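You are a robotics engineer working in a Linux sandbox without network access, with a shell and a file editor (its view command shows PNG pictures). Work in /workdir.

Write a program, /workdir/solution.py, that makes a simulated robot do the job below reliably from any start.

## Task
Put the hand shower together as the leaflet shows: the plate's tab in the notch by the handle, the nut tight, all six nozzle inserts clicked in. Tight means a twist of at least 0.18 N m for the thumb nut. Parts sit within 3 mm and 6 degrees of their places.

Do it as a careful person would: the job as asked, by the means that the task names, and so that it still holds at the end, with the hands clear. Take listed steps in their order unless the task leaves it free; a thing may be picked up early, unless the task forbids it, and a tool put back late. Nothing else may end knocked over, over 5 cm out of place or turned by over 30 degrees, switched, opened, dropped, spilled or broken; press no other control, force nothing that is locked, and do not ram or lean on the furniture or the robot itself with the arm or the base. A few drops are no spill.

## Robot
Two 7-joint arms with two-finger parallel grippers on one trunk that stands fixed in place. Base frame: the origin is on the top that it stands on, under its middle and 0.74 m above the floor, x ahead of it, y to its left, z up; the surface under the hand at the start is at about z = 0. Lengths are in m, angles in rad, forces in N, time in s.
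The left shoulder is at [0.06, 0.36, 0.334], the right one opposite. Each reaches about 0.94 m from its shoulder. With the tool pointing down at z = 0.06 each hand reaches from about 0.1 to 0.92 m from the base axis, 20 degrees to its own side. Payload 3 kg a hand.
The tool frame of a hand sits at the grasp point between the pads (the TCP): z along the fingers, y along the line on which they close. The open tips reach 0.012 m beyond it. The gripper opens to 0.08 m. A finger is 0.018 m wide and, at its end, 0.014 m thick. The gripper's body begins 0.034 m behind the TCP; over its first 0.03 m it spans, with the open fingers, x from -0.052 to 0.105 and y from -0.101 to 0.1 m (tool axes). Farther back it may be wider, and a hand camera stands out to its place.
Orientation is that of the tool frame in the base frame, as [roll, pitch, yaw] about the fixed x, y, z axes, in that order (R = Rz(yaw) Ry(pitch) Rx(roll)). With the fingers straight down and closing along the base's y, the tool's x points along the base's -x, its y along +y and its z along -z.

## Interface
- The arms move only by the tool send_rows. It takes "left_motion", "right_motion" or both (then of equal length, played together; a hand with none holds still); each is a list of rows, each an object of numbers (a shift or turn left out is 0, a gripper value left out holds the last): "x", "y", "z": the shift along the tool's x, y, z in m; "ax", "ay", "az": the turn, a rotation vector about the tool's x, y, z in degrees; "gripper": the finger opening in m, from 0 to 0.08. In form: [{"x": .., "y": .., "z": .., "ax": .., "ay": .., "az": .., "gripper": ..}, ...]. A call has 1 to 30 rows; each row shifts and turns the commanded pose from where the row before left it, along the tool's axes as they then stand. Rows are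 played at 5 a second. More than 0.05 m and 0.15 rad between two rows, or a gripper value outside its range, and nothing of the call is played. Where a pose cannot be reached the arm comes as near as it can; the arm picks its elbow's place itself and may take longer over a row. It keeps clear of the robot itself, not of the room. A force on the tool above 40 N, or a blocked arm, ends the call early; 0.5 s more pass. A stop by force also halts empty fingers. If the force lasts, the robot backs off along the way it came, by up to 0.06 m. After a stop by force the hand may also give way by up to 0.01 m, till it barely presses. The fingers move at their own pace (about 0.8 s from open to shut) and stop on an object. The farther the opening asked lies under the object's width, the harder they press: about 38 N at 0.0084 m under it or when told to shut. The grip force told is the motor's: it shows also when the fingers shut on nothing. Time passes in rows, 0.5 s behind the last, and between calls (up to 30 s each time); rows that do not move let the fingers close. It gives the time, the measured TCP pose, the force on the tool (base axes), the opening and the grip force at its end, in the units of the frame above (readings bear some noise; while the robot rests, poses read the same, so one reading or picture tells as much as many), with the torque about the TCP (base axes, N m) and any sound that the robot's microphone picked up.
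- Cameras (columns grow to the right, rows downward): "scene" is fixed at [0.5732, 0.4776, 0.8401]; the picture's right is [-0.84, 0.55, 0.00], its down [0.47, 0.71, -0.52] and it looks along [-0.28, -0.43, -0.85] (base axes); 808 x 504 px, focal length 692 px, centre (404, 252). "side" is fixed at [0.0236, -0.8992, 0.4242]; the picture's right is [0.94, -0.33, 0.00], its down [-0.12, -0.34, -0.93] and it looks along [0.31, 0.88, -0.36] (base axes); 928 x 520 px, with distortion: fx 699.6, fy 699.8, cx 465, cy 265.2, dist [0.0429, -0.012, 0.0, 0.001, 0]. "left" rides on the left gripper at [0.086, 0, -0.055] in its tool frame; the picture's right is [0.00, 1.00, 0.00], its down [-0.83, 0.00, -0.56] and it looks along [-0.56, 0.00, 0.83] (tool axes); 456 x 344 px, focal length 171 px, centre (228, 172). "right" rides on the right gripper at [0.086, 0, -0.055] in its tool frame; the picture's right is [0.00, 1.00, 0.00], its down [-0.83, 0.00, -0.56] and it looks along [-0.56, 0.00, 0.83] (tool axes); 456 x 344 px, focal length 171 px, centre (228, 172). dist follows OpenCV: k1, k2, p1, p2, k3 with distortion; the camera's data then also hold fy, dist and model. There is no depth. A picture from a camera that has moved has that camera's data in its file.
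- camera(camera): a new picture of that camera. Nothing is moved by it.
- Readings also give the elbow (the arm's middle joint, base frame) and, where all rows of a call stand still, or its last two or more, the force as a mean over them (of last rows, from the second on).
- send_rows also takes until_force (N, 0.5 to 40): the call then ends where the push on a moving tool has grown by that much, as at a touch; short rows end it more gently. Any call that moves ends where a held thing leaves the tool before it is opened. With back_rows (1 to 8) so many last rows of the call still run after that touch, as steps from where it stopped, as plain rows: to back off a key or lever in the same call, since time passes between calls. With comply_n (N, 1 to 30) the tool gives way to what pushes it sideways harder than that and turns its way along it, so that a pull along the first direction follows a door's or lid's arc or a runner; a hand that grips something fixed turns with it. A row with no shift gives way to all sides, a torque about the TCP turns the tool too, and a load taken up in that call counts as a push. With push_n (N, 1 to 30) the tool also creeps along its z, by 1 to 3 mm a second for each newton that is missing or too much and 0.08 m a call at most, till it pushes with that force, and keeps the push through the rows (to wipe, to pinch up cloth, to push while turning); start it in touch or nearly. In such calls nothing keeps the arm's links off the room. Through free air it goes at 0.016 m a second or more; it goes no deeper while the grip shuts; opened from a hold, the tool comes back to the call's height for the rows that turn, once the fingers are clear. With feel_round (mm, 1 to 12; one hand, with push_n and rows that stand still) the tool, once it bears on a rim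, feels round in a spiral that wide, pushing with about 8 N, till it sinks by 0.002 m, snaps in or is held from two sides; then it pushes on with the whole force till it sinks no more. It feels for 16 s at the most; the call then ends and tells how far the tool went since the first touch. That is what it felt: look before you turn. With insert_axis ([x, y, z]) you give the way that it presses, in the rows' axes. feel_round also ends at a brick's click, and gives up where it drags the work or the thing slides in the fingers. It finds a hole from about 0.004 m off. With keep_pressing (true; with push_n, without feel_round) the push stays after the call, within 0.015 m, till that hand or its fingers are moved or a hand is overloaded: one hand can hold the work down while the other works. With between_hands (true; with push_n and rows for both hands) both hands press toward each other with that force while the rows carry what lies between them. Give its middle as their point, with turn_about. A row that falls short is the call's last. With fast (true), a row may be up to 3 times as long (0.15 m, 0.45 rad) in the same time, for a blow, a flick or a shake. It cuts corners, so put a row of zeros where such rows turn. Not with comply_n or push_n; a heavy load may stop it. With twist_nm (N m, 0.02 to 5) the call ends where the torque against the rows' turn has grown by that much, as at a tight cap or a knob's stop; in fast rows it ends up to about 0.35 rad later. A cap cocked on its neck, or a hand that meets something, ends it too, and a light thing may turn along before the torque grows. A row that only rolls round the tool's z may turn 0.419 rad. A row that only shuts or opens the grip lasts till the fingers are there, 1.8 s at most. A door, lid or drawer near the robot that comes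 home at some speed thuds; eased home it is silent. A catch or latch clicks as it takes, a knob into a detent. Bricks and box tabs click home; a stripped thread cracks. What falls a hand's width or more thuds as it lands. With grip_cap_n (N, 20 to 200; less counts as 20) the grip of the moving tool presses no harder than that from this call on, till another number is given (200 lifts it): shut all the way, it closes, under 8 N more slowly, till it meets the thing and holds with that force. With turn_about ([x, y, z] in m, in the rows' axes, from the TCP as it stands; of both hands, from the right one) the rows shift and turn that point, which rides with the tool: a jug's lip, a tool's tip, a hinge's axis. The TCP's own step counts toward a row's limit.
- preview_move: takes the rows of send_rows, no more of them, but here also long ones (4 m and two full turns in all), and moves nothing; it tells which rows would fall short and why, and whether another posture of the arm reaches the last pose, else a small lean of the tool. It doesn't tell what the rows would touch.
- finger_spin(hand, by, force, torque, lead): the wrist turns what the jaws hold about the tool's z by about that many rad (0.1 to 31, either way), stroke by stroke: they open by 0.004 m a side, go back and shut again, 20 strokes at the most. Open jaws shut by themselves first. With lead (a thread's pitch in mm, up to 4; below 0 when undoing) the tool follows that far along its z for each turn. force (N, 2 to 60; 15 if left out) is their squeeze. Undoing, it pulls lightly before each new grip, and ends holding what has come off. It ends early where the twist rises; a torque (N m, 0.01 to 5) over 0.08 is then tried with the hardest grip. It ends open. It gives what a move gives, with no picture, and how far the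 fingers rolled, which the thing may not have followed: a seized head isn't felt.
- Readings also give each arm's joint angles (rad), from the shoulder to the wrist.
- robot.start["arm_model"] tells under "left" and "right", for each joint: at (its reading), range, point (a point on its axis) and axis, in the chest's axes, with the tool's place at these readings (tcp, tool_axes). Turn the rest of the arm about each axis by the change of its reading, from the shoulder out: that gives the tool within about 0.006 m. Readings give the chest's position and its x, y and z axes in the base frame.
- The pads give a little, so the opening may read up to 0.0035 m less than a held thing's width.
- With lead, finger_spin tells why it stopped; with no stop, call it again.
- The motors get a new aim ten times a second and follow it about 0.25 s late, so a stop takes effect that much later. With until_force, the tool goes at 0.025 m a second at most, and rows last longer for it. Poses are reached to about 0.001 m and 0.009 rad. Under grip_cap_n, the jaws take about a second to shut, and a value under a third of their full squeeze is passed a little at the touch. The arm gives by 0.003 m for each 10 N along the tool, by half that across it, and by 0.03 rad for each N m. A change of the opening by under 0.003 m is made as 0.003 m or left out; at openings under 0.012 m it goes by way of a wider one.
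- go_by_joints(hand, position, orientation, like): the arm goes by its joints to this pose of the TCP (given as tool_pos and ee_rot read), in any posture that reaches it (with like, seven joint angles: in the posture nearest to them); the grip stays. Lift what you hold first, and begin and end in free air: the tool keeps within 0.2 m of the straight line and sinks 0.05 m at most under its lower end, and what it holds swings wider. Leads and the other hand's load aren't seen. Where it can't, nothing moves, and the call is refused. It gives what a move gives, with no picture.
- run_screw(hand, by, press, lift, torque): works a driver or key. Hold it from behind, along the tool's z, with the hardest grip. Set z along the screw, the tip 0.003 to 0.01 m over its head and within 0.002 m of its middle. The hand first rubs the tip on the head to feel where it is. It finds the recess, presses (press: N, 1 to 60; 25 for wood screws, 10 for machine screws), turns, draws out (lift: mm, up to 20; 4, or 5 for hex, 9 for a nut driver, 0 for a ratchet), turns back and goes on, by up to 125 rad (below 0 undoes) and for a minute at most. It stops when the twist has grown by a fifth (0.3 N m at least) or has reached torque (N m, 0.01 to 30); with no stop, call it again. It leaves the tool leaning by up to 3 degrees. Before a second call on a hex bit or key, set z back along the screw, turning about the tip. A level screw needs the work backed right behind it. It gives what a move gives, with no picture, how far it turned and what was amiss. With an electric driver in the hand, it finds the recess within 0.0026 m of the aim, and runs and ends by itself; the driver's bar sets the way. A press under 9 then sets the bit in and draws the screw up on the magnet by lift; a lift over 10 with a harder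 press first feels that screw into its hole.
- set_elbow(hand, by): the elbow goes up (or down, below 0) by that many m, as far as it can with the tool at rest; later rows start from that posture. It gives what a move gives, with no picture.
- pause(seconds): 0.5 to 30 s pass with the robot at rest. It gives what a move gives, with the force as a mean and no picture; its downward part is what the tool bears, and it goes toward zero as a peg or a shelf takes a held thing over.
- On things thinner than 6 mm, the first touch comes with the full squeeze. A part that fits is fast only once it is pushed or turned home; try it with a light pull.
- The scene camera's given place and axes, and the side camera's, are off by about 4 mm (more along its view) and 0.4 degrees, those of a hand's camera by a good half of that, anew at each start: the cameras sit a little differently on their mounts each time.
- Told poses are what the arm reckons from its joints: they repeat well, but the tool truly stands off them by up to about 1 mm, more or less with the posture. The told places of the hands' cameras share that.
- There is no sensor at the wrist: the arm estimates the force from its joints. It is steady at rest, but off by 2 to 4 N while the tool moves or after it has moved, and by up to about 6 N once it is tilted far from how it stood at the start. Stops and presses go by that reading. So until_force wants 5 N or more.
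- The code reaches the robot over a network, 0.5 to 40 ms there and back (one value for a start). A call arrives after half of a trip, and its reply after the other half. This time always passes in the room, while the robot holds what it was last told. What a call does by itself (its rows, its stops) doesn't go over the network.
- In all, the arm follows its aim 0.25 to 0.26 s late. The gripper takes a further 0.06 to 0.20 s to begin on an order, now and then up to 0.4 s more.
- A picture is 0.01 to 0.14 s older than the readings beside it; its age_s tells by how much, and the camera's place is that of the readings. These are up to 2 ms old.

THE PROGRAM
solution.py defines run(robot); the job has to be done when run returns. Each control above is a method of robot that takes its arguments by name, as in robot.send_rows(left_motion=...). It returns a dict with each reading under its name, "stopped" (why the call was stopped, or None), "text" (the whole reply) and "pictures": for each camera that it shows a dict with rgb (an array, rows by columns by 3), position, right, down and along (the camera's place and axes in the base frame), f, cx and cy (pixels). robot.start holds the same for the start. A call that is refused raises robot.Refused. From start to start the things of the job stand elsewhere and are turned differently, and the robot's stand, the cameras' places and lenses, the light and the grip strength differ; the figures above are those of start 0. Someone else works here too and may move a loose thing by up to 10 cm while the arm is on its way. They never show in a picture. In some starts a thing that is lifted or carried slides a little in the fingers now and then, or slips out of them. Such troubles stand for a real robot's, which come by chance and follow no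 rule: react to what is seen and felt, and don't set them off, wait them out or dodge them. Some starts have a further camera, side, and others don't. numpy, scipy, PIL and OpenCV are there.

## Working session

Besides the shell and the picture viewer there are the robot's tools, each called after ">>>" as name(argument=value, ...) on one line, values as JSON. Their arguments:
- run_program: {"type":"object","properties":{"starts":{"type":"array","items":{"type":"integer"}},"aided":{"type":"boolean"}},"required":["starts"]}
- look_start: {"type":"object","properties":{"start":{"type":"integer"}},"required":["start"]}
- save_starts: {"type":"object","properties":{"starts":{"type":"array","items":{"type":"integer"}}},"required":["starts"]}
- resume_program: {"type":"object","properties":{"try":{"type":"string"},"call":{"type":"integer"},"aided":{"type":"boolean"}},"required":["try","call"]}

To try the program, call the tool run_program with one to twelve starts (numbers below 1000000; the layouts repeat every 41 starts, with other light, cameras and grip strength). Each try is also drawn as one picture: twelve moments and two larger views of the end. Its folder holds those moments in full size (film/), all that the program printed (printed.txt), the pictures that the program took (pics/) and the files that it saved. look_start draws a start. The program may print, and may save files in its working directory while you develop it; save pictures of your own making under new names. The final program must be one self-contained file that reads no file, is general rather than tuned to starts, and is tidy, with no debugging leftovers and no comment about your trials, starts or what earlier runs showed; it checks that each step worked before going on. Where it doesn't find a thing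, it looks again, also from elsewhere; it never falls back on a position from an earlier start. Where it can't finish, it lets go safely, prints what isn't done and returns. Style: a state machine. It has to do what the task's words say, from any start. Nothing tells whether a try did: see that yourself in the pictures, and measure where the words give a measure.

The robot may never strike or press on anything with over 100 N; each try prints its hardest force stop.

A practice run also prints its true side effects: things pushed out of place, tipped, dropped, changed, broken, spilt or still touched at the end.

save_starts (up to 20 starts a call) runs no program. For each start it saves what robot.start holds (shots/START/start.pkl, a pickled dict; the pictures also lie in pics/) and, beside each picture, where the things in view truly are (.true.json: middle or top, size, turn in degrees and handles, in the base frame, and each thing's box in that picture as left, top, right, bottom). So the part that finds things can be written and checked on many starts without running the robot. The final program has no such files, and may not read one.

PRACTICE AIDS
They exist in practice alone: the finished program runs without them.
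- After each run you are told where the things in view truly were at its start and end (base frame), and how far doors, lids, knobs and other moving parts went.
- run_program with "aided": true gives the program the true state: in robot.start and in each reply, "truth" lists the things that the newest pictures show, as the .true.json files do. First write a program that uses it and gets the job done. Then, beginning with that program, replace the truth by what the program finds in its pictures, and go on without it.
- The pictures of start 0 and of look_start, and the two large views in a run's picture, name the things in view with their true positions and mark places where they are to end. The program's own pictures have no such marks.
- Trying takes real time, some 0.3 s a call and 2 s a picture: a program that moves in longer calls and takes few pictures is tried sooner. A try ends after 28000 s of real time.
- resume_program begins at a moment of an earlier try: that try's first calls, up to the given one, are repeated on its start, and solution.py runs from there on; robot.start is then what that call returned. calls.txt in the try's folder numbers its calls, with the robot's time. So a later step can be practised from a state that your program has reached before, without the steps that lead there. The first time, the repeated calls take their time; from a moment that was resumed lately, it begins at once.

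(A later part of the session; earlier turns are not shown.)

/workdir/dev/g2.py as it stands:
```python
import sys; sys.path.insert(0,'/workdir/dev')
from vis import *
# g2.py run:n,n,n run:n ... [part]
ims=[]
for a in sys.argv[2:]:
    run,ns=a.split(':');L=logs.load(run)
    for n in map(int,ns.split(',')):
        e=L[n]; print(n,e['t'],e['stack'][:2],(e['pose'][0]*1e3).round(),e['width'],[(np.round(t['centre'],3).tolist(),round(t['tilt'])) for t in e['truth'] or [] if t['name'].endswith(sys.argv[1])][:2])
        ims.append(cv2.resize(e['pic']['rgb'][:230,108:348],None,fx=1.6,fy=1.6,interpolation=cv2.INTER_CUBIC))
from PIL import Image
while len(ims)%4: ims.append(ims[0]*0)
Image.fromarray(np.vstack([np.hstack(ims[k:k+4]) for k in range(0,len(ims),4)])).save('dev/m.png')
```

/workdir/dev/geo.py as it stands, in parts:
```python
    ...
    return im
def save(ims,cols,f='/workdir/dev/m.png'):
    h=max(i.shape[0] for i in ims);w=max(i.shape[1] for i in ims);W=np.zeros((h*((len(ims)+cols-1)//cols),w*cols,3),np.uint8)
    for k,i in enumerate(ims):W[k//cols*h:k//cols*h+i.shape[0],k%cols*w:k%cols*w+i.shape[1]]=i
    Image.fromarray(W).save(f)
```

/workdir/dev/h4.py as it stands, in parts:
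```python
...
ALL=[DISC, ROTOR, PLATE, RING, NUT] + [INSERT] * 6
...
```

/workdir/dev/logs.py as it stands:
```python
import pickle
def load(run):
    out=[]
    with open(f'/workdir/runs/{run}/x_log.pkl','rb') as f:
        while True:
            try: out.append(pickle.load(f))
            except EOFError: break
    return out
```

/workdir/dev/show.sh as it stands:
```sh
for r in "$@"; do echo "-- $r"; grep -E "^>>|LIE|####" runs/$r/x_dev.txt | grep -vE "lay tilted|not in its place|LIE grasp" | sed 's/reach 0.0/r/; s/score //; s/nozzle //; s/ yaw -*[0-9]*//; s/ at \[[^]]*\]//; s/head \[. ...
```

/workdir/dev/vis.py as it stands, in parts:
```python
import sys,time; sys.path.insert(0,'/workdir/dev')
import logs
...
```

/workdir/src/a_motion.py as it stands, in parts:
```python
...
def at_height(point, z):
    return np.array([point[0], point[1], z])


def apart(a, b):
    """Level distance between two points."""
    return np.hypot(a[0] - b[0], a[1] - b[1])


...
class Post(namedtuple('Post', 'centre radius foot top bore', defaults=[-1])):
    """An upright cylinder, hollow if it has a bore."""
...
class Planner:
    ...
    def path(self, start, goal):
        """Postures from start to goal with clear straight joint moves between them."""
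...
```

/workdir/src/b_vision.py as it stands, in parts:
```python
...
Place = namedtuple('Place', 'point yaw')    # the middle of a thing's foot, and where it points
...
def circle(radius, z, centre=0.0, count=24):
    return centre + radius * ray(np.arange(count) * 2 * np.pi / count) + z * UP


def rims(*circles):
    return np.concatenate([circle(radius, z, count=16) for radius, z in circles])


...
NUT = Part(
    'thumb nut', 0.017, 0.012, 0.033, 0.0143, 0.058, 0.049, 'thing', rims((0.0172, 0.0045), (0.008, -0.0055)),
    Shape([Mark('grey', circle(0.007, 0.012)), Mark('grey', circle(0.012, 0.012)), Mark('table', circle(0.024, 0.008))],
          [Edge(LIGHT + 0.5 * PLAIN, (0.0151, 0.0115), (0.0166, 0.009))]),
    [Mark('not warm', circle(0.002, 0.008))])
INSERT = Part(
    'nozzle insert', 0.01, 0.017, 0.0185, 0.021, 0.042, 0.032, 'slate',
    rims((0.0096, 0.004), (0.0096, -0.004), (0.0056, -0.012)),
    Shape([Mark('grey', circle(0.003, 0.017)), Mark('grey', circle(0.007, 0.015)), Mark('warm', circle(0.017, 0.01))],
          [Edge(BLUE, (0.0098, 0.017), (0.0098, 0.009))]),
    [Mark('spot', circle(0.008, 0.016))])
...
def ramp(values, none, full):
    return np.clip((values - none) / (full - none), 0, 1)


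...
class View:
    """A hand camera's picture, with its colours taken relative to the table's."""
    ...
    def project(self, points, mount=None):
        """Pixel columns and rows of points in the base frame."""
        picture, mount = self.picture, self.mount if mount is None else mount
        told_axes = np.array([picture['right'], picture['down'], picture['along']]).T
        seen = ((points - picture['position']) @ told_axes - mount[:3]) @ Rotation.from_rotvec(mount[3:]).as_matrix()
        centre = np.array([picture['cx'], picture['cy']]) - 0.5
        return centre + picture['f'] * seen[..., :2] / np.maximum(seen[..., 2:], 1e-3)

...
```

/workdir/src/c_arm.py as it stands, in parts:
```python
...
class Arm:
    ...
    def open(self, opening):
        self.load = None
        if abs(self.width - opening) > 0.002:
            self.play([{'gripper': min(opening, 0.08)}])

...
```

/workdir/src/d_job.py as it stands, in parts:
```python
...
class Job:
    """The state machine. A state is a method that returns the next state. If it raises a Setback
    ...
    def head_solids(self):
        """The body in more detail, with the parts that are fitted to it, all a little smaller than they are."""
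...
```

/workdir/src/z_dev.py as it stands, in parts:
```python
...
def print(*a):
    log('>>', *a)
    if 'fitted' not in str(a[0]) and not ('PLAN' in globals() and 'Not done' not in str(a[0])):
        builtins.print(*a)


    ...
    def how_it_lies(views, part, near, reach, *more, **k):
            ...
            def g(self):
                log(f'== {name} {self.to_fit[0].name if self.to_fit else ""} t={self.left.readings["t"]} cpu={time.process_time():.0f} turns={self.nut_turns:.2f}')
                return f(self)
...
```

>>> run_program(starts=[46,47,48,49], aided=true)

```text
start 46: the program ran to its end; ended at 872 s after 678 calls; force stops 0; side effects: none; picture: runs/037_start46/film.png
truly, at the start (base frame, m): shower body middle [0.233, -0.307, 0.028], turned -85.0 degrees; flow disc middle [0.258, -0.046, 0.005], turned -105.0 degrees; rotor middle [0.113, 0.033, 0.006], turned -76.0 degrees; face plate middle [0.402, 0.017, 0.01], turned -86.0 degrees; spray ring middle [0.221, 0.071, 0.004], turned -105.0 degrees; nozzle insert middle [0.349, -0.375, 0.015], turned -90.0 degrees; nozzle insert middle [0.349, -0.43, 0.015], turned -90.0 degrees; nozzle insert middle [0.349, -0.485, 0.015], turned -90.0 degrees; nozzle insert middle [0.401, -0.375, 0.015], turned -90.0 degrees; nozzle insert middle [0.401, -0.43, 0.015], turned -90.0 degrees; nozzle insert middle [0.401, -0.485, 0.015], turned -90.0 degrees; thumb nut middle [0.122, -0.49, 0.006], turned -108.0 degrees; leaflet middle [0.586, -0.193, 0.133], turned -91.0 degrees
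truly, at the end (base frame, m): shower body middle [0.283, 0.036, 0.028], turned -102.0 degrees; flow disc middle [0.298, 0.108, 0.017], turned -168.0 degrees; rotor middle [0.298, 0.107, 0.027], turned 176.0 degrees; face plate middle [0.298, 0.105, 0.04], turned -103.0 degrees; spray ring middle [0.299, 0.109, 0.044], turned 144.0 degrees; nozzle insert middle [0.349, -0.375, 0.015], turned -90.0 degrees; nozzle insert middle [0.349, -0.43, 0.015], turned -90.0 degrees; nozzle insert middle [0.349, -0.485, 0.015], turned -90.0 degrees; nozzle insert middle [0.401, -0.375, 0.015], turned -90.0 degrees; nozzle insert middle [0.401, -0.43, 0.015], turned -90.0 degrees; nozzle insert middle [0.401, -0.485, 0.015], turned -90.0 degrees; thumb nut middle [0.33, 0.11, 0.051], turned -53.0 degrees
Not done: thumb nut, nozzle insert, nozzle insert, nozzle insert, nozzle insert, nozzle insert, nozzle insert

start 47: the program ran to its end; ended at 1457 s after 1124 calls; force stops 0; side effects: none; picture: runs/037_start47/film.png
truly, at the start (base frame, m): shower body middle [0.2, -0.258, 0.028], turned -90.0 degrees; flow disc middle [0.225, -0.067, 0.005], turned -124.0 degrees; rotor middle [0.144, -0.048, 0.006], turned -70.0 degrees; face plate middle [0.359, 0.042, 0.01], turned -80.0 degrees; spray ring middle [0.218, 0.141, 0.004], turned -103.0 degrees; nozzle insert middle [0.349, -0.375, 0.015], turned -90.0 degrees; nozzle insert middle [0.349, -0.43, 0.015], turned -90.0 degrees; nozzle insert middle [0.349, -0.485, 0.015], turned -90.0 degrees; nozzle insert middle [0.401, -0.375, 0.015], turned -90.0 degrees; nozzle insert middle [0.401, -0.43, 0.015], turned -90.0 degrees; nozzle insert middle [0.401, -0.485, 0.015], turned -90.0 degrees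; thumb nut middle [0.212, -0.428, 0.006], turned -65.0 degrees; leaflet middle [0.561, -0.048, 0.133], turned -95.0 degrees
truly, at the end (base frame, m): shower body middle [0.28, 0.042, 0.028], turned -111.0 degrees; flow disc middle [0.307, 0.11, 0.017], turned -98.0 degrees; rotor middle [0.306, 0.11, 0.027], turned 146.0 degrees; face plate middle [0.305, 0.107, 0.04], turned -112.0 degrees; spray ring middle [0.306, 0.11, 0.044], turned -109.0 degrees; nozzle insert middle [0.312, 0.072, 0.041], turned 160.0 degrees; nozzle insert middle [0.342, 0.096, 0.041], turned 168.0 degrees; nozzle insert middle [0.271, 0.124, 0.041], turned 36.0 degrees; nozzle insert middle [0.336, 0.134, 0.041], turned -18.0 degrees; nozzle insert middle [0.301, 0.148, 0.041], turned -82.0 degrees; nozzle insert middle [0.276, 0.087, 0.041], turned -68.0 degrees; thumb nut middle [0.306, 0.111, 0.055], turned -76.0 degrees

start 48: the program ran to its end; ended at 1598 s after 1352 calls; force stops 0; side effects: none; picture: runs/037_start48/film.png
truly, at the start (base frame, m): shower body middle [0.217, -0.281, 0.028], turned -110.0 degrees; flow disc middle [0.144, -0.059, 0.005], turned -115.0 degrees; rotor middle [0.249, -0.038, 0.006], turned -77.0 degrees; face plate middle [0.361, -0.042, 0.01], turned -32.0 degrees; spray ring middle [0.369, 0.084, 0.004], turned -97.0 degrees; nozzle insert middle [0.349, -0.425, 0.015], turned -90.0 degrees; nozzle insert middle [0.349, -0.48, 0.015], turned -90.0 degrees; nozzle insert middle [0.349, -0.535, 0.015], turned -90.0 degrees; nozzle insert middle [0.401, -0.425, 0.015], turned -90.0 degrees; nozzle insert middle [0.401, -0.48, 0.015], turned -90.0 degrees; nozzle insert middle [0.401, -0.535, 0.015], turned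 -90.0 degrees; thumb nut middle [0.25, -0.567, 0.006], turned -67.0 degrees; leaflet middle [0.581, -0.281, 0.133], turned -88.0 degrees
truly, at the end (base frame, m): shower body middle [0.284, 0.037, 0.028], turned -103.0 degrees; flow disc middle [0.3, 0.108, 0.017], turned -105.0 degrees; rotor middle [0.301, 0.108, 0.027], turned -20.0 degrees; face plate middle [0.3, 0.105, 0.04], turned -102.0 degrees; spray ring middle [0.301, 0.108, 0.044], turned -97.0 degrees; nozzle insert middle [0.312, 0.072, 0.041], turned -40.0 degrees; nozzle insert middle [0.349, -0.48, 0.015], turned -90.0 degrees; nozzle insert middle [0.163, 0.268, 0.009], turned 47.0 degrees; nozzle insert middle [0.401, -0.425, 0.015], turned -90.0 degrees; nozzle insert middle [0.401, -0.48, 0.015], turned -90.0 degrees; nozzle insert middle [0.401, -0.535, 0.015], turned -90.0 degrees; thumb nut middle [0.301, 0.108, 0.055], turned -164.0 degrees
Not done: nozzle insert, nozzle insert, nozzle insert, nozzle insert, nozzle insert

start 49: the program ran to its end; ended at 1685 s after 1543 calls; force stops 0; side effects: none; picture: runs/037_start49/film.png
truly, at the start (base frame, m): shower body middle [0.292, -0.308, 0.028], turned -81.0 degrees; flow disc middle [0.357, -0.068, 0.005], turned -93.0 degrees; rotor middle [0.319, 0.015, 0.006], turned -115.0 degrees; face plate middle [0.444, 0.063, 0.01], turned -94.0 degrees; spray ring middle [0.276, 0.083, 0.004], turned -103.0 degrees; nozzle insert middle [0.399, -0.375, 0.015], turned -90.0 degrees; nozzle insert middle [0.399, -0.43, 0.015], turned -90.0 degrees; nozzle insert middle [0.399, -0.485, 0.015], turned -90.0 degrees; nozzle insert middle [0.451, -0.375, 0.015], turned -90.0 degrees; nozzle insert middle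 [0.451, -0.43, 0.015], turned -90.0 degrees; nozzle insert middle [0.451, -0.485, 0.015], turned -90.0 degrees; thumb nut middle [0.317, -0.487, 0.006], turned -125.0 degrees; leaflet middle [0.606, -0.244, 0.133], turned -87.0 degrees
truly, at the end (base frame, m): shower body middle [0.296, 0.037, 0.028], turned -95.0 degrees; flow disc middle [0.302, 0.109, 0.017], turned -3.0 degrees; rotor middle [0.302, 0.109, 0.027], turned -42.0 degrees; face plate middle [0.302, 0.107, 0.04], turned -94.0 degrees; spray ring middle [0.302, 0.111, 0.044], turned 3.0 degrees; nozzle insert middle [0.399, -0.375, 0.015], turned -90.0 degrees; nozzle insert middle [0.399, -0.43, 0.015], turned -90.0 degrees; nozzle insert middle [0.399, -0.485, 0.015], turned -90.0 degrees; nozzle insert middle [0.451, -0.375, 0.015], turned -90.0 degrees; nozzle insert middle [0.451, -0.43, 0.015], turned -90.0 degrees; nozzle insert middle [0.451, -0.485, 0.015], turned -90.0 degrees; thumb nut middle [0.313, 0.142, 0.05], turned -81.0 degrees
Not done: thumb nut, nozzle insert, nozzle insert, nozzle insert, nozzle insert, nozzle insert, nozzle insert
```

```bash
cd /workdir; for r in 46 49; do N=400 bash dev/show.sh 037_start$r | sed '/drop h of thumb/q' | cut -c1-90; N=400 bash dev/show.sh 037_start$r | sed '1,/drop h of thumb/d' | head -8; done;  N=400 bash dev/show.sh 037_start48 | sed -n '/drop h of thumb/,$p' | head -30
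```

```text
-- 037_start46
#### drop h of flow disc 
 LIE 14+4 blue r3 0.92 tilt 0 | true off [0 0 0] tilt 0 h 193
>> flow disc fitted
#### drop h of rotor 
 LIE 28+3 orange r3 0.80 tilt 0 | true off [0 1 0] tilt 0 h 293
 LIE 32+3 orange r75 0.52 tilt 90 | true off [-109 271 -32] tilt 0 h 293
 LIE 35+4 orange r3 0.60 tilt 90 | true off [-267 397 -7] tilt 0 h 293
 LIE 39+4 orange r3 0.58 tilt 90 | true off [-271 393 -8] tilt 0 h 293
>> rotor fitted
>> face plate fitted
#### drop h of spray ring 
 LIE 58+4 dark r3 0.88 tilt 0 | true off [ 0 0 -1] tilt 0 h 307
>> spray ring fitted
#### drop h of thumb nut 
 LIE 88+4 thing r75 0.68 tilt 90 | true off [-6 37 4] tilt 17 h 31
 LIE 92+4 thing r3 0.66 tilt 0 | true off [ 59 114 14] tilt 17 h 31
 LIE 96+4 thing r3 0.65 tilt 0 | true off [ 68 146 14] tilt 17 h 31
 LIE 102+2 thing r3 0.78 tilt 90 | true off [-166 501 33] tilt 17 h 31
>> fetch_stray: there is no room for the fingers by the thumb nut
 LIE 114+4 thing r75 0.66 tilt 0 | true off [-8 30 7] tilt 17 h 32
 LIE 125+4 thing r75 0.68 tilt 90 | true off [-8 35 4] tilt 17 h 32
 LIE 129+4 thing r3 0.72 tilt 90 | true off [-170 101 33] tilt 17 h 32
-- 037_start49
#### drop h of flow disc 
 LIE 14+4 blue r3 0.91 tilt 0 | true off [ 0 -1 1] tilt 180 h 113
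>> flow disc fitted
#### drop h of rotor 
 LIE 29+4 orange r75 0.85 tilt 90 | true off [ 1 1 -2] tilt 158 h 38
>> fetch_stray: no grip on the rotor: 0.024 apart
 LIE 34+4 orange r75 0.88 tilt 90 | true off [ 1 1 -1] tilt 158 h 38
>> fetch_stray: the fingers do not get round the rotor
 LIE 39+4 orange r75 0.85 tilt 90 | true off [ 1 0 -1] tilt 158 h 38
>> set_down_stray: the rotor left the fingers
 LIE 44+4 orange r75 0.52 tilt 90 | true off [201 347 -35] tilt 180 h 389
 LIE 54+4 orange r75 0.52 tilt 90 | true off [208 334 -33] tilt 180 h 388
 LIE 58+4 orange r3 0.62 tilt 90 | true off [ 89 455 2] tilt 180 h 388
 LIE 67+4 orange r3 0.59 tilt 90 | true off [ 82 456 2] tilt 180 h 389
 LIE 72+4 orange r75 0.51 tilt 90 | true off [192 345 -36] tilt 180 h 389
 LIE 76+4 orange r3 0.86 tilt 0 | true off [ 1 -1 1] tilt 180 h 389
 LIE 80+4 orange r3 0.90 tilt 0 | true off [1 0 0] tilt 180 h 438
>> put_on_stud: the rotor left the fingers
 LIE 90+4 orange r3 0.92 tilt 0 | true off [1 0 0] tilt 0 h 188
>> rotor fitted
>> put_on_stud: the face plate left the fingers
 LIE 104+4 white r3 0.77 tilt 20 | true off [ 1 -5 -7] tilt 23 h 82
 LIE 108+3 white r3 0.79 tilt 20 | true off [ 1 -4 -6] tilt 23 h 82
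 LIE 111+4 white r3 0.76 tilt 23 | true off [ 3 -6 -6] tilt 23 h 82
 LIE 116+4 white r75 0.77 tilt 18 | true off [ 2 -3 -4] tilt 23 h 82
>> fetch_stray: no grip on the face plate: 0.000 apart
 LIE 120+4 white r3 0.77 tilt 37 | true off [11 -8 -9] tilt 22 h 88
>> fetch_stray: the fingers do not get round the face plate
 LIE 124+4 white r3 0.74 tilt 14 | true off [ 2 -3 -1] tilt 22 h 88
>> fetch_stray: the fingers do not get round the face plate
 LIE 128+4 white r3 0.74 tilt 15 | true off [-3 -4 -7] tilt 22 h 89
>> fetch_stray: the fingers do not get round the face plate
 LIE 132+4 white r3 0.76 tilt 17 | true off [-1 -2 -7] tilt 22 h 89
>> fetch_stray: the fingers do not get round the face plate
 LIE 136+4 white r3 0.77 tilt 32 | true off [10 -5 -7] tilt 21 h 90
>> fetch_stray: no grip on the face plate: 0.009 apart
 LIE 140+4 white r3 0.77 tilt 12 | true off [ 1 -5 -1] tilt 17 h 106
>> the face plate left the fingers
 LIE 144+4 white r3 0.89 tilt 0 | true off [ 1 -4 -6] tilt 0 h 111
>> face plate fitted
#### drop h of spray ring 
 LIE 159+4 dark r75 0.75 tilt 0 | true off [1 0 1] tilt 0 h 34
 LIE 163+4 dark r3 0.66 tilt 90 | true off [-144 135 24] tilt 0 h 34
 LIE 167+4 dark r3 0.84 tilt 0 | true off [ 1 0 -1] tilt 0 h 440
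>> spray ring fitted
>> set_down: the thumb nut left the fingers
 LIE 192+4 thing r3 0.88 tilt 0 | true off [-1 -1 1] tilt 0 h 140
#### drop h of thumb nut 
 LIE 205+4 thing r75 0.68 tilt 90 | true off [-28 65 3] tilt 16 h 33
 LIE 209+4 thing r3 0.66 tilt 90 | true off [-40 44 3] tilt 16 h 33
 LIE 213+4 thing r3 0.61 tilt 90 | true off [422 294 33] tilt 16 h 33
>> the right arm finds no way there
 LIE 218+4 thing r75 0.67 tilt 86 | true off [-41 32 3] tilt 16 h 33
 LIE 229+4 thing r75 0.68 tilt 88 | true off [47 -2 4] tilt 16 h 33
 LIE 233+4 thing r3 0.59 tilt 90 | true off [-151 567 19] tilt 16 h 33
 LIE 237+4 thing r3 0.60 tilt 90 | true off [-86 640 19] tilt 16 h 33
#### drop h of thumb nut 
 LIE 80+4 thing r3 0.84 tilt 0 | true off [0 0 1] tilt 0 h 85
>> thumb nut fitted
#### drop h of insert 
 LIE 96+4 slate r3 0.82 tilt 0 | true off [ 1 0 -4] tilt 0 h 75
>> insert fitted
#### drop h of insert 
 LIE 111+4 slate r75 0.61 tilt 0 | true off [ 25 21 -10] tilt 0 h 38
 LIE 115+2 slate r3 0.81 tilt 180 | true off [3 0 4] tilt 60 h 210
>> fetch_stray: there is no room for the fingers by the insert
 LIE 124+2 slate r3 0.81 tilt 180 | true off [4 0 5] tilt 60 h 211
>> fetch_stray: there is no room for the fingers by the insert
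 LIE 136+4 slate r75 0.62 tilt 90 | true off [ -2 -13 -12] tilt 0 h 38
 LIE 148+4 slate r75 0.62 tilt 90 | true off [ 4 -13 -13] tilt 0 h 38
 LIE 152+4 slate r3 0.63 tilt 90 | true off [ 12 6 -16] tilt 0 h 590
 LIE 156+4 slate r3 0.61 tilt 90 | true off [ 9 10 -14] tilt 0 h 651
 LIE 165+4 slate r3 0.62 tilt 89 | true off [ 12 6 -16] tilt 0 h 651
 LIE 169+4 slate r3 0.63 tilt 87 | true off [ 11 7 -14] tilt 0 h 590
 LIE 174+4 slate r75 0.62 tilt 0 | true off [ 24 21 -10] tilt 0 h 38
 LIE 185+4 slate r75 0.62 tilt 90 | true off [ -1 -13 -12] tilt 0 h 38
 LIE 189+4 slate r3 0.61 tilt 90 | true off [ -2 -14 -16] tilt 0 h 543
 LIE 193+4 slate r3 0.61 tilt 89 | true off [-12 5 -14] tilt 0 h 543
 LIE 197+4 slate r3 0.60 tilt 89 | true off [-12 -7 -15] tilt 0 h 651
 LIE 207+4 slate r3 0.61 tilt 90 | true off [ 2 -14 -14] tilt 0 h 543
 LIE 211+4 slate r3 0.62 tilt 0 | true off [26 23 -5] tilt 0 h 38
 LIE 216+4 slate r75 0.62 tilt 91 | true off [ 1 -14 -12] tilt 0 h 38
 LIE 227+4 slate r75 0.61 tilt 91 | true off [ -2 -13 -14] tilt 0 h 39
 LIE 231+4 slate r3 0.62 tilt 61 | true off [25 28 -2] tilt 0 h 39
 LIE 241+4 slate r3 0.61 tilt 0 | true off [26 24 -3] tilt 0 h 38
 LIE 246+4 slate r75 0.61 tilt 0 | true off [ 25 21 -10] tilt 0 h 38
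```

```bash
cd /workdir; cat > dev/k8.py <<'E'
import sys; sys.path.insert(0,'/workdir/dev')
from vis import *
from PIL import Image
rows=[]
for a in sys.argv[2:]:
  run,ns=a.split(':');L=logs.load(run);row=[]
  for n in map(int,ns.split(',')):
    e=L[n];v=View(e['pic'],e['mount']);px=v.project(at_height(e['head'][0],.04)).astype(int);r=90
    cut=lambda im:np.pad(im,((160,160),(160,160),(0,0)))[px[1]+160-r:px[1]+160+r,px[0]+160-r:px[0]+160+r]
    row+=[cut(v.picture['rgb']),cut((np.stack([v.looks[k] for k in sys.argv[1].split(',')],-1)*255).astype(np.uint8))]
  rows.append(np.hstack(row))
Image.fromarray(np.vstack(rows)).save('/workdir/dev/m.png')
E
python3 dev/k8.py dark,spot,thing 037_start46:88,89,90,91 037_start49:205,206,207,208
```

```text
(no output)
```

View /workdir/dev/m.png

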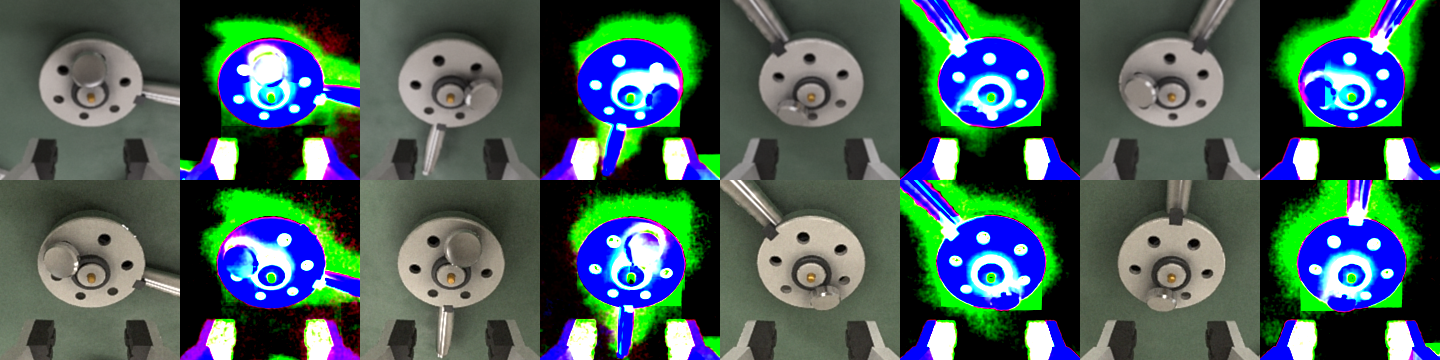

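```bash
cd /workdir; cat > dev/k9.py <<'E'
from h4 import *
from dataclasses import replace
def one(a):
    run,n,lo,hi=a
    L=logs.load(run);G=L[n:n+4];e=G[0]
    J=Job.__new__(Job); J.head=Place(*e['head']); J.to_fit=ALL[-7:]; J.empty_holes=e['empty'];J.board=None;J.places={INSERT:[]}
    V=[View(g['pic'],g['mount']) for g in G]
    for v in V:
        px=v.project(circle(.05,.04,J.head.point));level=np.median(map_coordinates(v.light,px.T[::-1],order=1))
        v.looks['dull']=v.looks['thing']*ramp(np.abs(level-v.light),lo,hi);v.looks['not dull']=1-v.looks['dull']
    lie=how_it_lies(V,replace(NUT,look='dull'),J.head.point,.075,J.head_solids(),[])
    t=[t for g in G for t in g['truth'] if t['name']=='thumb nut']
    return f"{run} {lo} {lie.score:.2f} tilt {np.degrees(lie.tilt):.0f} r {apart(lie.middle,J.head.point)*1e3:.0f} "+(str(((np.array(t[0]['centre'])-lie.middle)*1e3).round()) if t else '')
from multiprocessing import Pool
with Pool(os.cpu_count()) as P:
    for r in P.imap(one,[(r,n,lo,hi) for lo,hi in((.05,.12),(.1,.2)) for r,n in(('037_start46',88),('037_start46',114),('037_start49',205),('037_start49',229),('036_start50',55))]): print(r)
E
cd dev; python3 k9.py
```

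```text
037_start46 0.05 0.69 tilt 0 r 43 [-7. 20.  7.]
037_start46 0.05 0.67 tilt 0 r 45 [-9. 22.  6.]
037_start49 0.05 0.68 tilt 0 r 21 [-10.  39.  -3.]
037_start49 0.05 0.69 tilt 0 r 36 [18. -3.  6.]
036_start50 0.05 0.71 tilt 90 r 54 [ 1. -1. -2.]
037_start46 0.1 0.69 tilt 42 r 6 [ 26.   3. -12.]
037_start46 0.1 0.69 tilt 67 r 6 [ 25.   2. -12.]
037_start49 0.1 0.70 tilt 90 r 24 [-13.  23. -11.]
037_start49 0.1 0.69 tilt 0 r 30 [20.  3.  5.]
036_start50 0.1 0.70 tilt 90 r 62 [ 9. -4. 23.]
```

```bash
cd /workdir; cat > dev/k9.py <<'E'
from h4 import *
from dataclasses import replace
def fill(self,look,rims):
    px=self.project(rims[...,:16,:]);c=px.mean(-2,keepdims=True);d=px-c;d/=np.linalg.norm(d,axis=-1,keepdims=True)+1e-9
    f=lambda p:map_coordinates(self.light,np.moveaxis(p,-1,0)[::-1],order=1,mode='nearest')
    return ramp(np.abs(f(px+W*d)-f(px-W*d)),0.02,HI).mean(-1)
def one(a):
    global W,HI
    run,n,W,HI=a
    View.fill=fill
    L=logs.load(run);G=L[n:n+4];e=G[0]
    J=Job.__new__(Job); J.head=Place(*e['head']); J.to_fit=ALL[-7:]; J.empty_holes=e['empty'];J.board=None;J.places={INSERT:[]}
    V=[View(g['pic'],g['mount']) for g in G]
    lie=how_it_lies(V,replace(NUT,rims=rims((.016,.004),(.012,-.0055))),J.head.point,.06,J.head_solids(),[Post(J.head.point,.024,0,1),Post(J.head.point,1,-1,.04)])
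    t=[t for g in G for t in g['truth'] if t['name']=='thumb nut']
    return f"{run} {W} {HI} {lie.score:.2f} tilt {np.degrees(lie.tilt):.0f} r {apart(lie.middle,J.head.point)*1e3:.0f} "+(str(((np.array(t[0]['centre'])-lie.middle)*1e3).round()) if t else '')
from multiprocessing import Pool
with Pool(os.cpu_count()) as P:
    for r in P.imap(one,[(r,n,lo,hi) for lo,hi in((1.5,.12),(2.5,.2)) for r,n in(('037_start46',88),('037_start46',114),('037_start49',205),('037_start49',229),('036_start50',55))]): print(r)
E
cd dev; python3 k9.py
```

```text
037_start46 1.5 0.12 0.83 tilt 3 r 31 [0. 2. 1.]
037_start46 1.5 0.12 0.83 tilt 5 r 31 [0. 2. 1.]
037_start49 1.5 0.12 0.88 tilt 10 r 32 [-1.  1. -1.]
037_start49 1.5 0.12 0.86 tilt 18 r 34 [ 0. -1.  0.]
036_start50 1.5 0.12 0.96 tilt 1 r 53 [0. 1. 1.]
037_start46 2.5 0.2 0.86 tilt 90 r 24 [ 30.  26. -11.]
037_start46 2.5 0.2 0.83 tilt 66 r 30 [ 23. -26.  -1.]
037_start49 2.5 0.2 0.92 tilt 90 r 24 [ 10.  55. -13.]
037_start49 2.5 0.2 0.81 tilt 90 r 28 [32. 14. -5.]
036_start50 2.5 0.2 0.93 tilt 0 r 54 [ 0. -0.  1.]
```

```bash
cd /workdir/dev; python3 - <<'E'
import re
s=open('k9.py').read()
s=s[:s.index('with Pool')]+'''
C=[]
for r in ('037_start46','037_start47','037_start48','037_start49','036_start30','036_start45','036_start50','036_start78'):
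    L=logs.load(r);n=[e['n'] for e in L if e['stack'][0]=='calibrate' and e['hand']=='right'][-4]
    C.append((r,n,1.5,.12))
with Pool(os.cpu_count()) as P:
    for r in P.imap(one,C): print(r[:50])
'''
open('k10.py','w').write(s)
E
python3 k10.py
```

```text
037_start46 1.5 0.12 0.82 tilt 90 r 24 [-193. -619
037_start47 1.5 0.12 0.83 tilt 90 r 28 [-114. -553
037_start48 1.5 0.12 0.84 tilt 90 r 26 [ -71. -690
037_start49 1.5 0.12 0.81 tilt 90 r 30 [  -0. -623
036_start30 1.5 0.12 0.80 tilt 90 r 30 [ -70. -425
036_start45 1.5 0.12 0.82 tilt 90 r 30 [-166. -646
036_start50 1.5 0.12 0.80 tilt 90 r 34 [-182. -642
036_start78 1.5 0.12 0.82 tilt 90 r 25 [-171. -607
```

```bash
cd /workdir; awk '/face plate left the fingers/{f=1} f' runs/037_start49/x_dev.txt | grep -E "LIE|note|>>" | sed -n '2,26p' | sed 's/stopped in row.*changed.*/MET/; s/note left send_rows//; s/reach 0.0/r/; s/  */ /g' | cut -c1-140; python3 dev/g2.py plate 037_start49:116,117,118,119 | cut -c1-150
```

```text
>> the face plate is not in its place
 LIE 104+4 white r3 score 0.77 at [ 204 -200 36] tilt 20 yaw -207 | true off [ 1 -5 -7] tilt 23 from head 82
 LIE 108+3 white r3 score 0.79 at [ 204 -201 35] tilt 20 yaw 153 | true off [ 1 -4 -6] tilt 23 from head 82
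 LIE 111+4 white r3 score 0.76 at [ 202 -199 35] tilt 23 yaw -211 | true off [ 3 -6 -6] tilt 23 from head 82
 LIE 116+4 white r75 score 0.77 at [ 203 -202 33] tilt 18 yaw -208 | true off [ 2 -3 -4] tilt 23 from head 82
 LIE grasp heading -27 lean 20 off [ 16. 0. -10.] radial 155
 {'until_force': 10} 639.8 [ 0.2159 -0.2057 0.0486] [1.9, -0.3, -0.9] w 0.0359 []
>> fetch_stray: no grip on the face plate: the fingers are 0.000 apart
 LIE 120+4 white r3 score 0.77 at [ 187 -197 37] tilt 37 yaw 163 | true off [11 -8 -9] tilt 22 from head 88
 LIE grasp heading 45 lean 0 off [ 0. 0. -4.] radial 157
 {'until_force': 10} 669.3 [ 0.1872 -0.1983 0.0537] [0.1, 0.4, 0.0] w 0.0359 ["MET
>> fetch_stray: the fingers do not get round the face plate
 LIE 124+4 white r3 score 0.74 at [ 196 -202 29] tilt 14 yaw 148 | true off [ 2 -3 -1] tilt 22 from head 88
 LIE grasp heading 15 lean 0 off [ 0. 0. -4.] radial 157
 {'until_force': 10} 692.6 [ 0.1967 -0.2031 0.0497] [1.1, 1.3, 1.6] w 0.0359 ["MET
>> fetch_stray: the fingers do not get round the face plate
 LIE 128+4 white r3 score 0.74 at [ 200 -202 35] tilt 15 yaw -208 | true off [-3 -4 -7] tilt 22 from head 89
 LIE grasp heading 0 lean 0 off [ 0. 0. -4.] radial 156
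 {'until_force': 10} 716.2 [ 0.1992 -0.2018 0.0492] [0.6, 0.1, 0.0] w 0.0359 ["MET
>> fetch_stray: the fingers do not get round the face plate
 LIE 132+4 white r3 score 0.76 at [ 198 -204 35] tilt 17 yaw 160 | true off [-1 -2 -7] tilt 22 from head 89
 LIE grasp heading 30 lean 0 off [ 0. 0. -4.] radial 158
 {'until_force': 10} 742.8 [ 0.1992 -0.2054 0.0538] [0.5, -0.4, 2.0] w 0.0363 ["MET
>> fetch_stray: the fingers do not get round the face plate
 LIE 136+4 white r3 score 0.77 at [ 186 -201 35] tilt 32 yaw 160 | true off [10 -5 -7] tilt 21 from head 90
116 616.9 ['looks_at', 'looks_round'] [ 317. -215.  178.] 0.0359 [([0.205, -0.205, 0.029], 23)]
117 619.1 ['looks_at', 'looks_round'] [ 281. -194.  178.] 0.0359 [([0.205, -0.205, 0.029], 23)]
118 623.0 ['looks_at', 'looks_round'] [ 238. -236.  178.] 0.0359 [([0.205, -0.205, 0.029], 23)]
119 631.7 ['looks_at', 'looks_round'] [ 301. -273.  178.] 0.0359 [([0.205, -0.205, 0.029], 23)]
```

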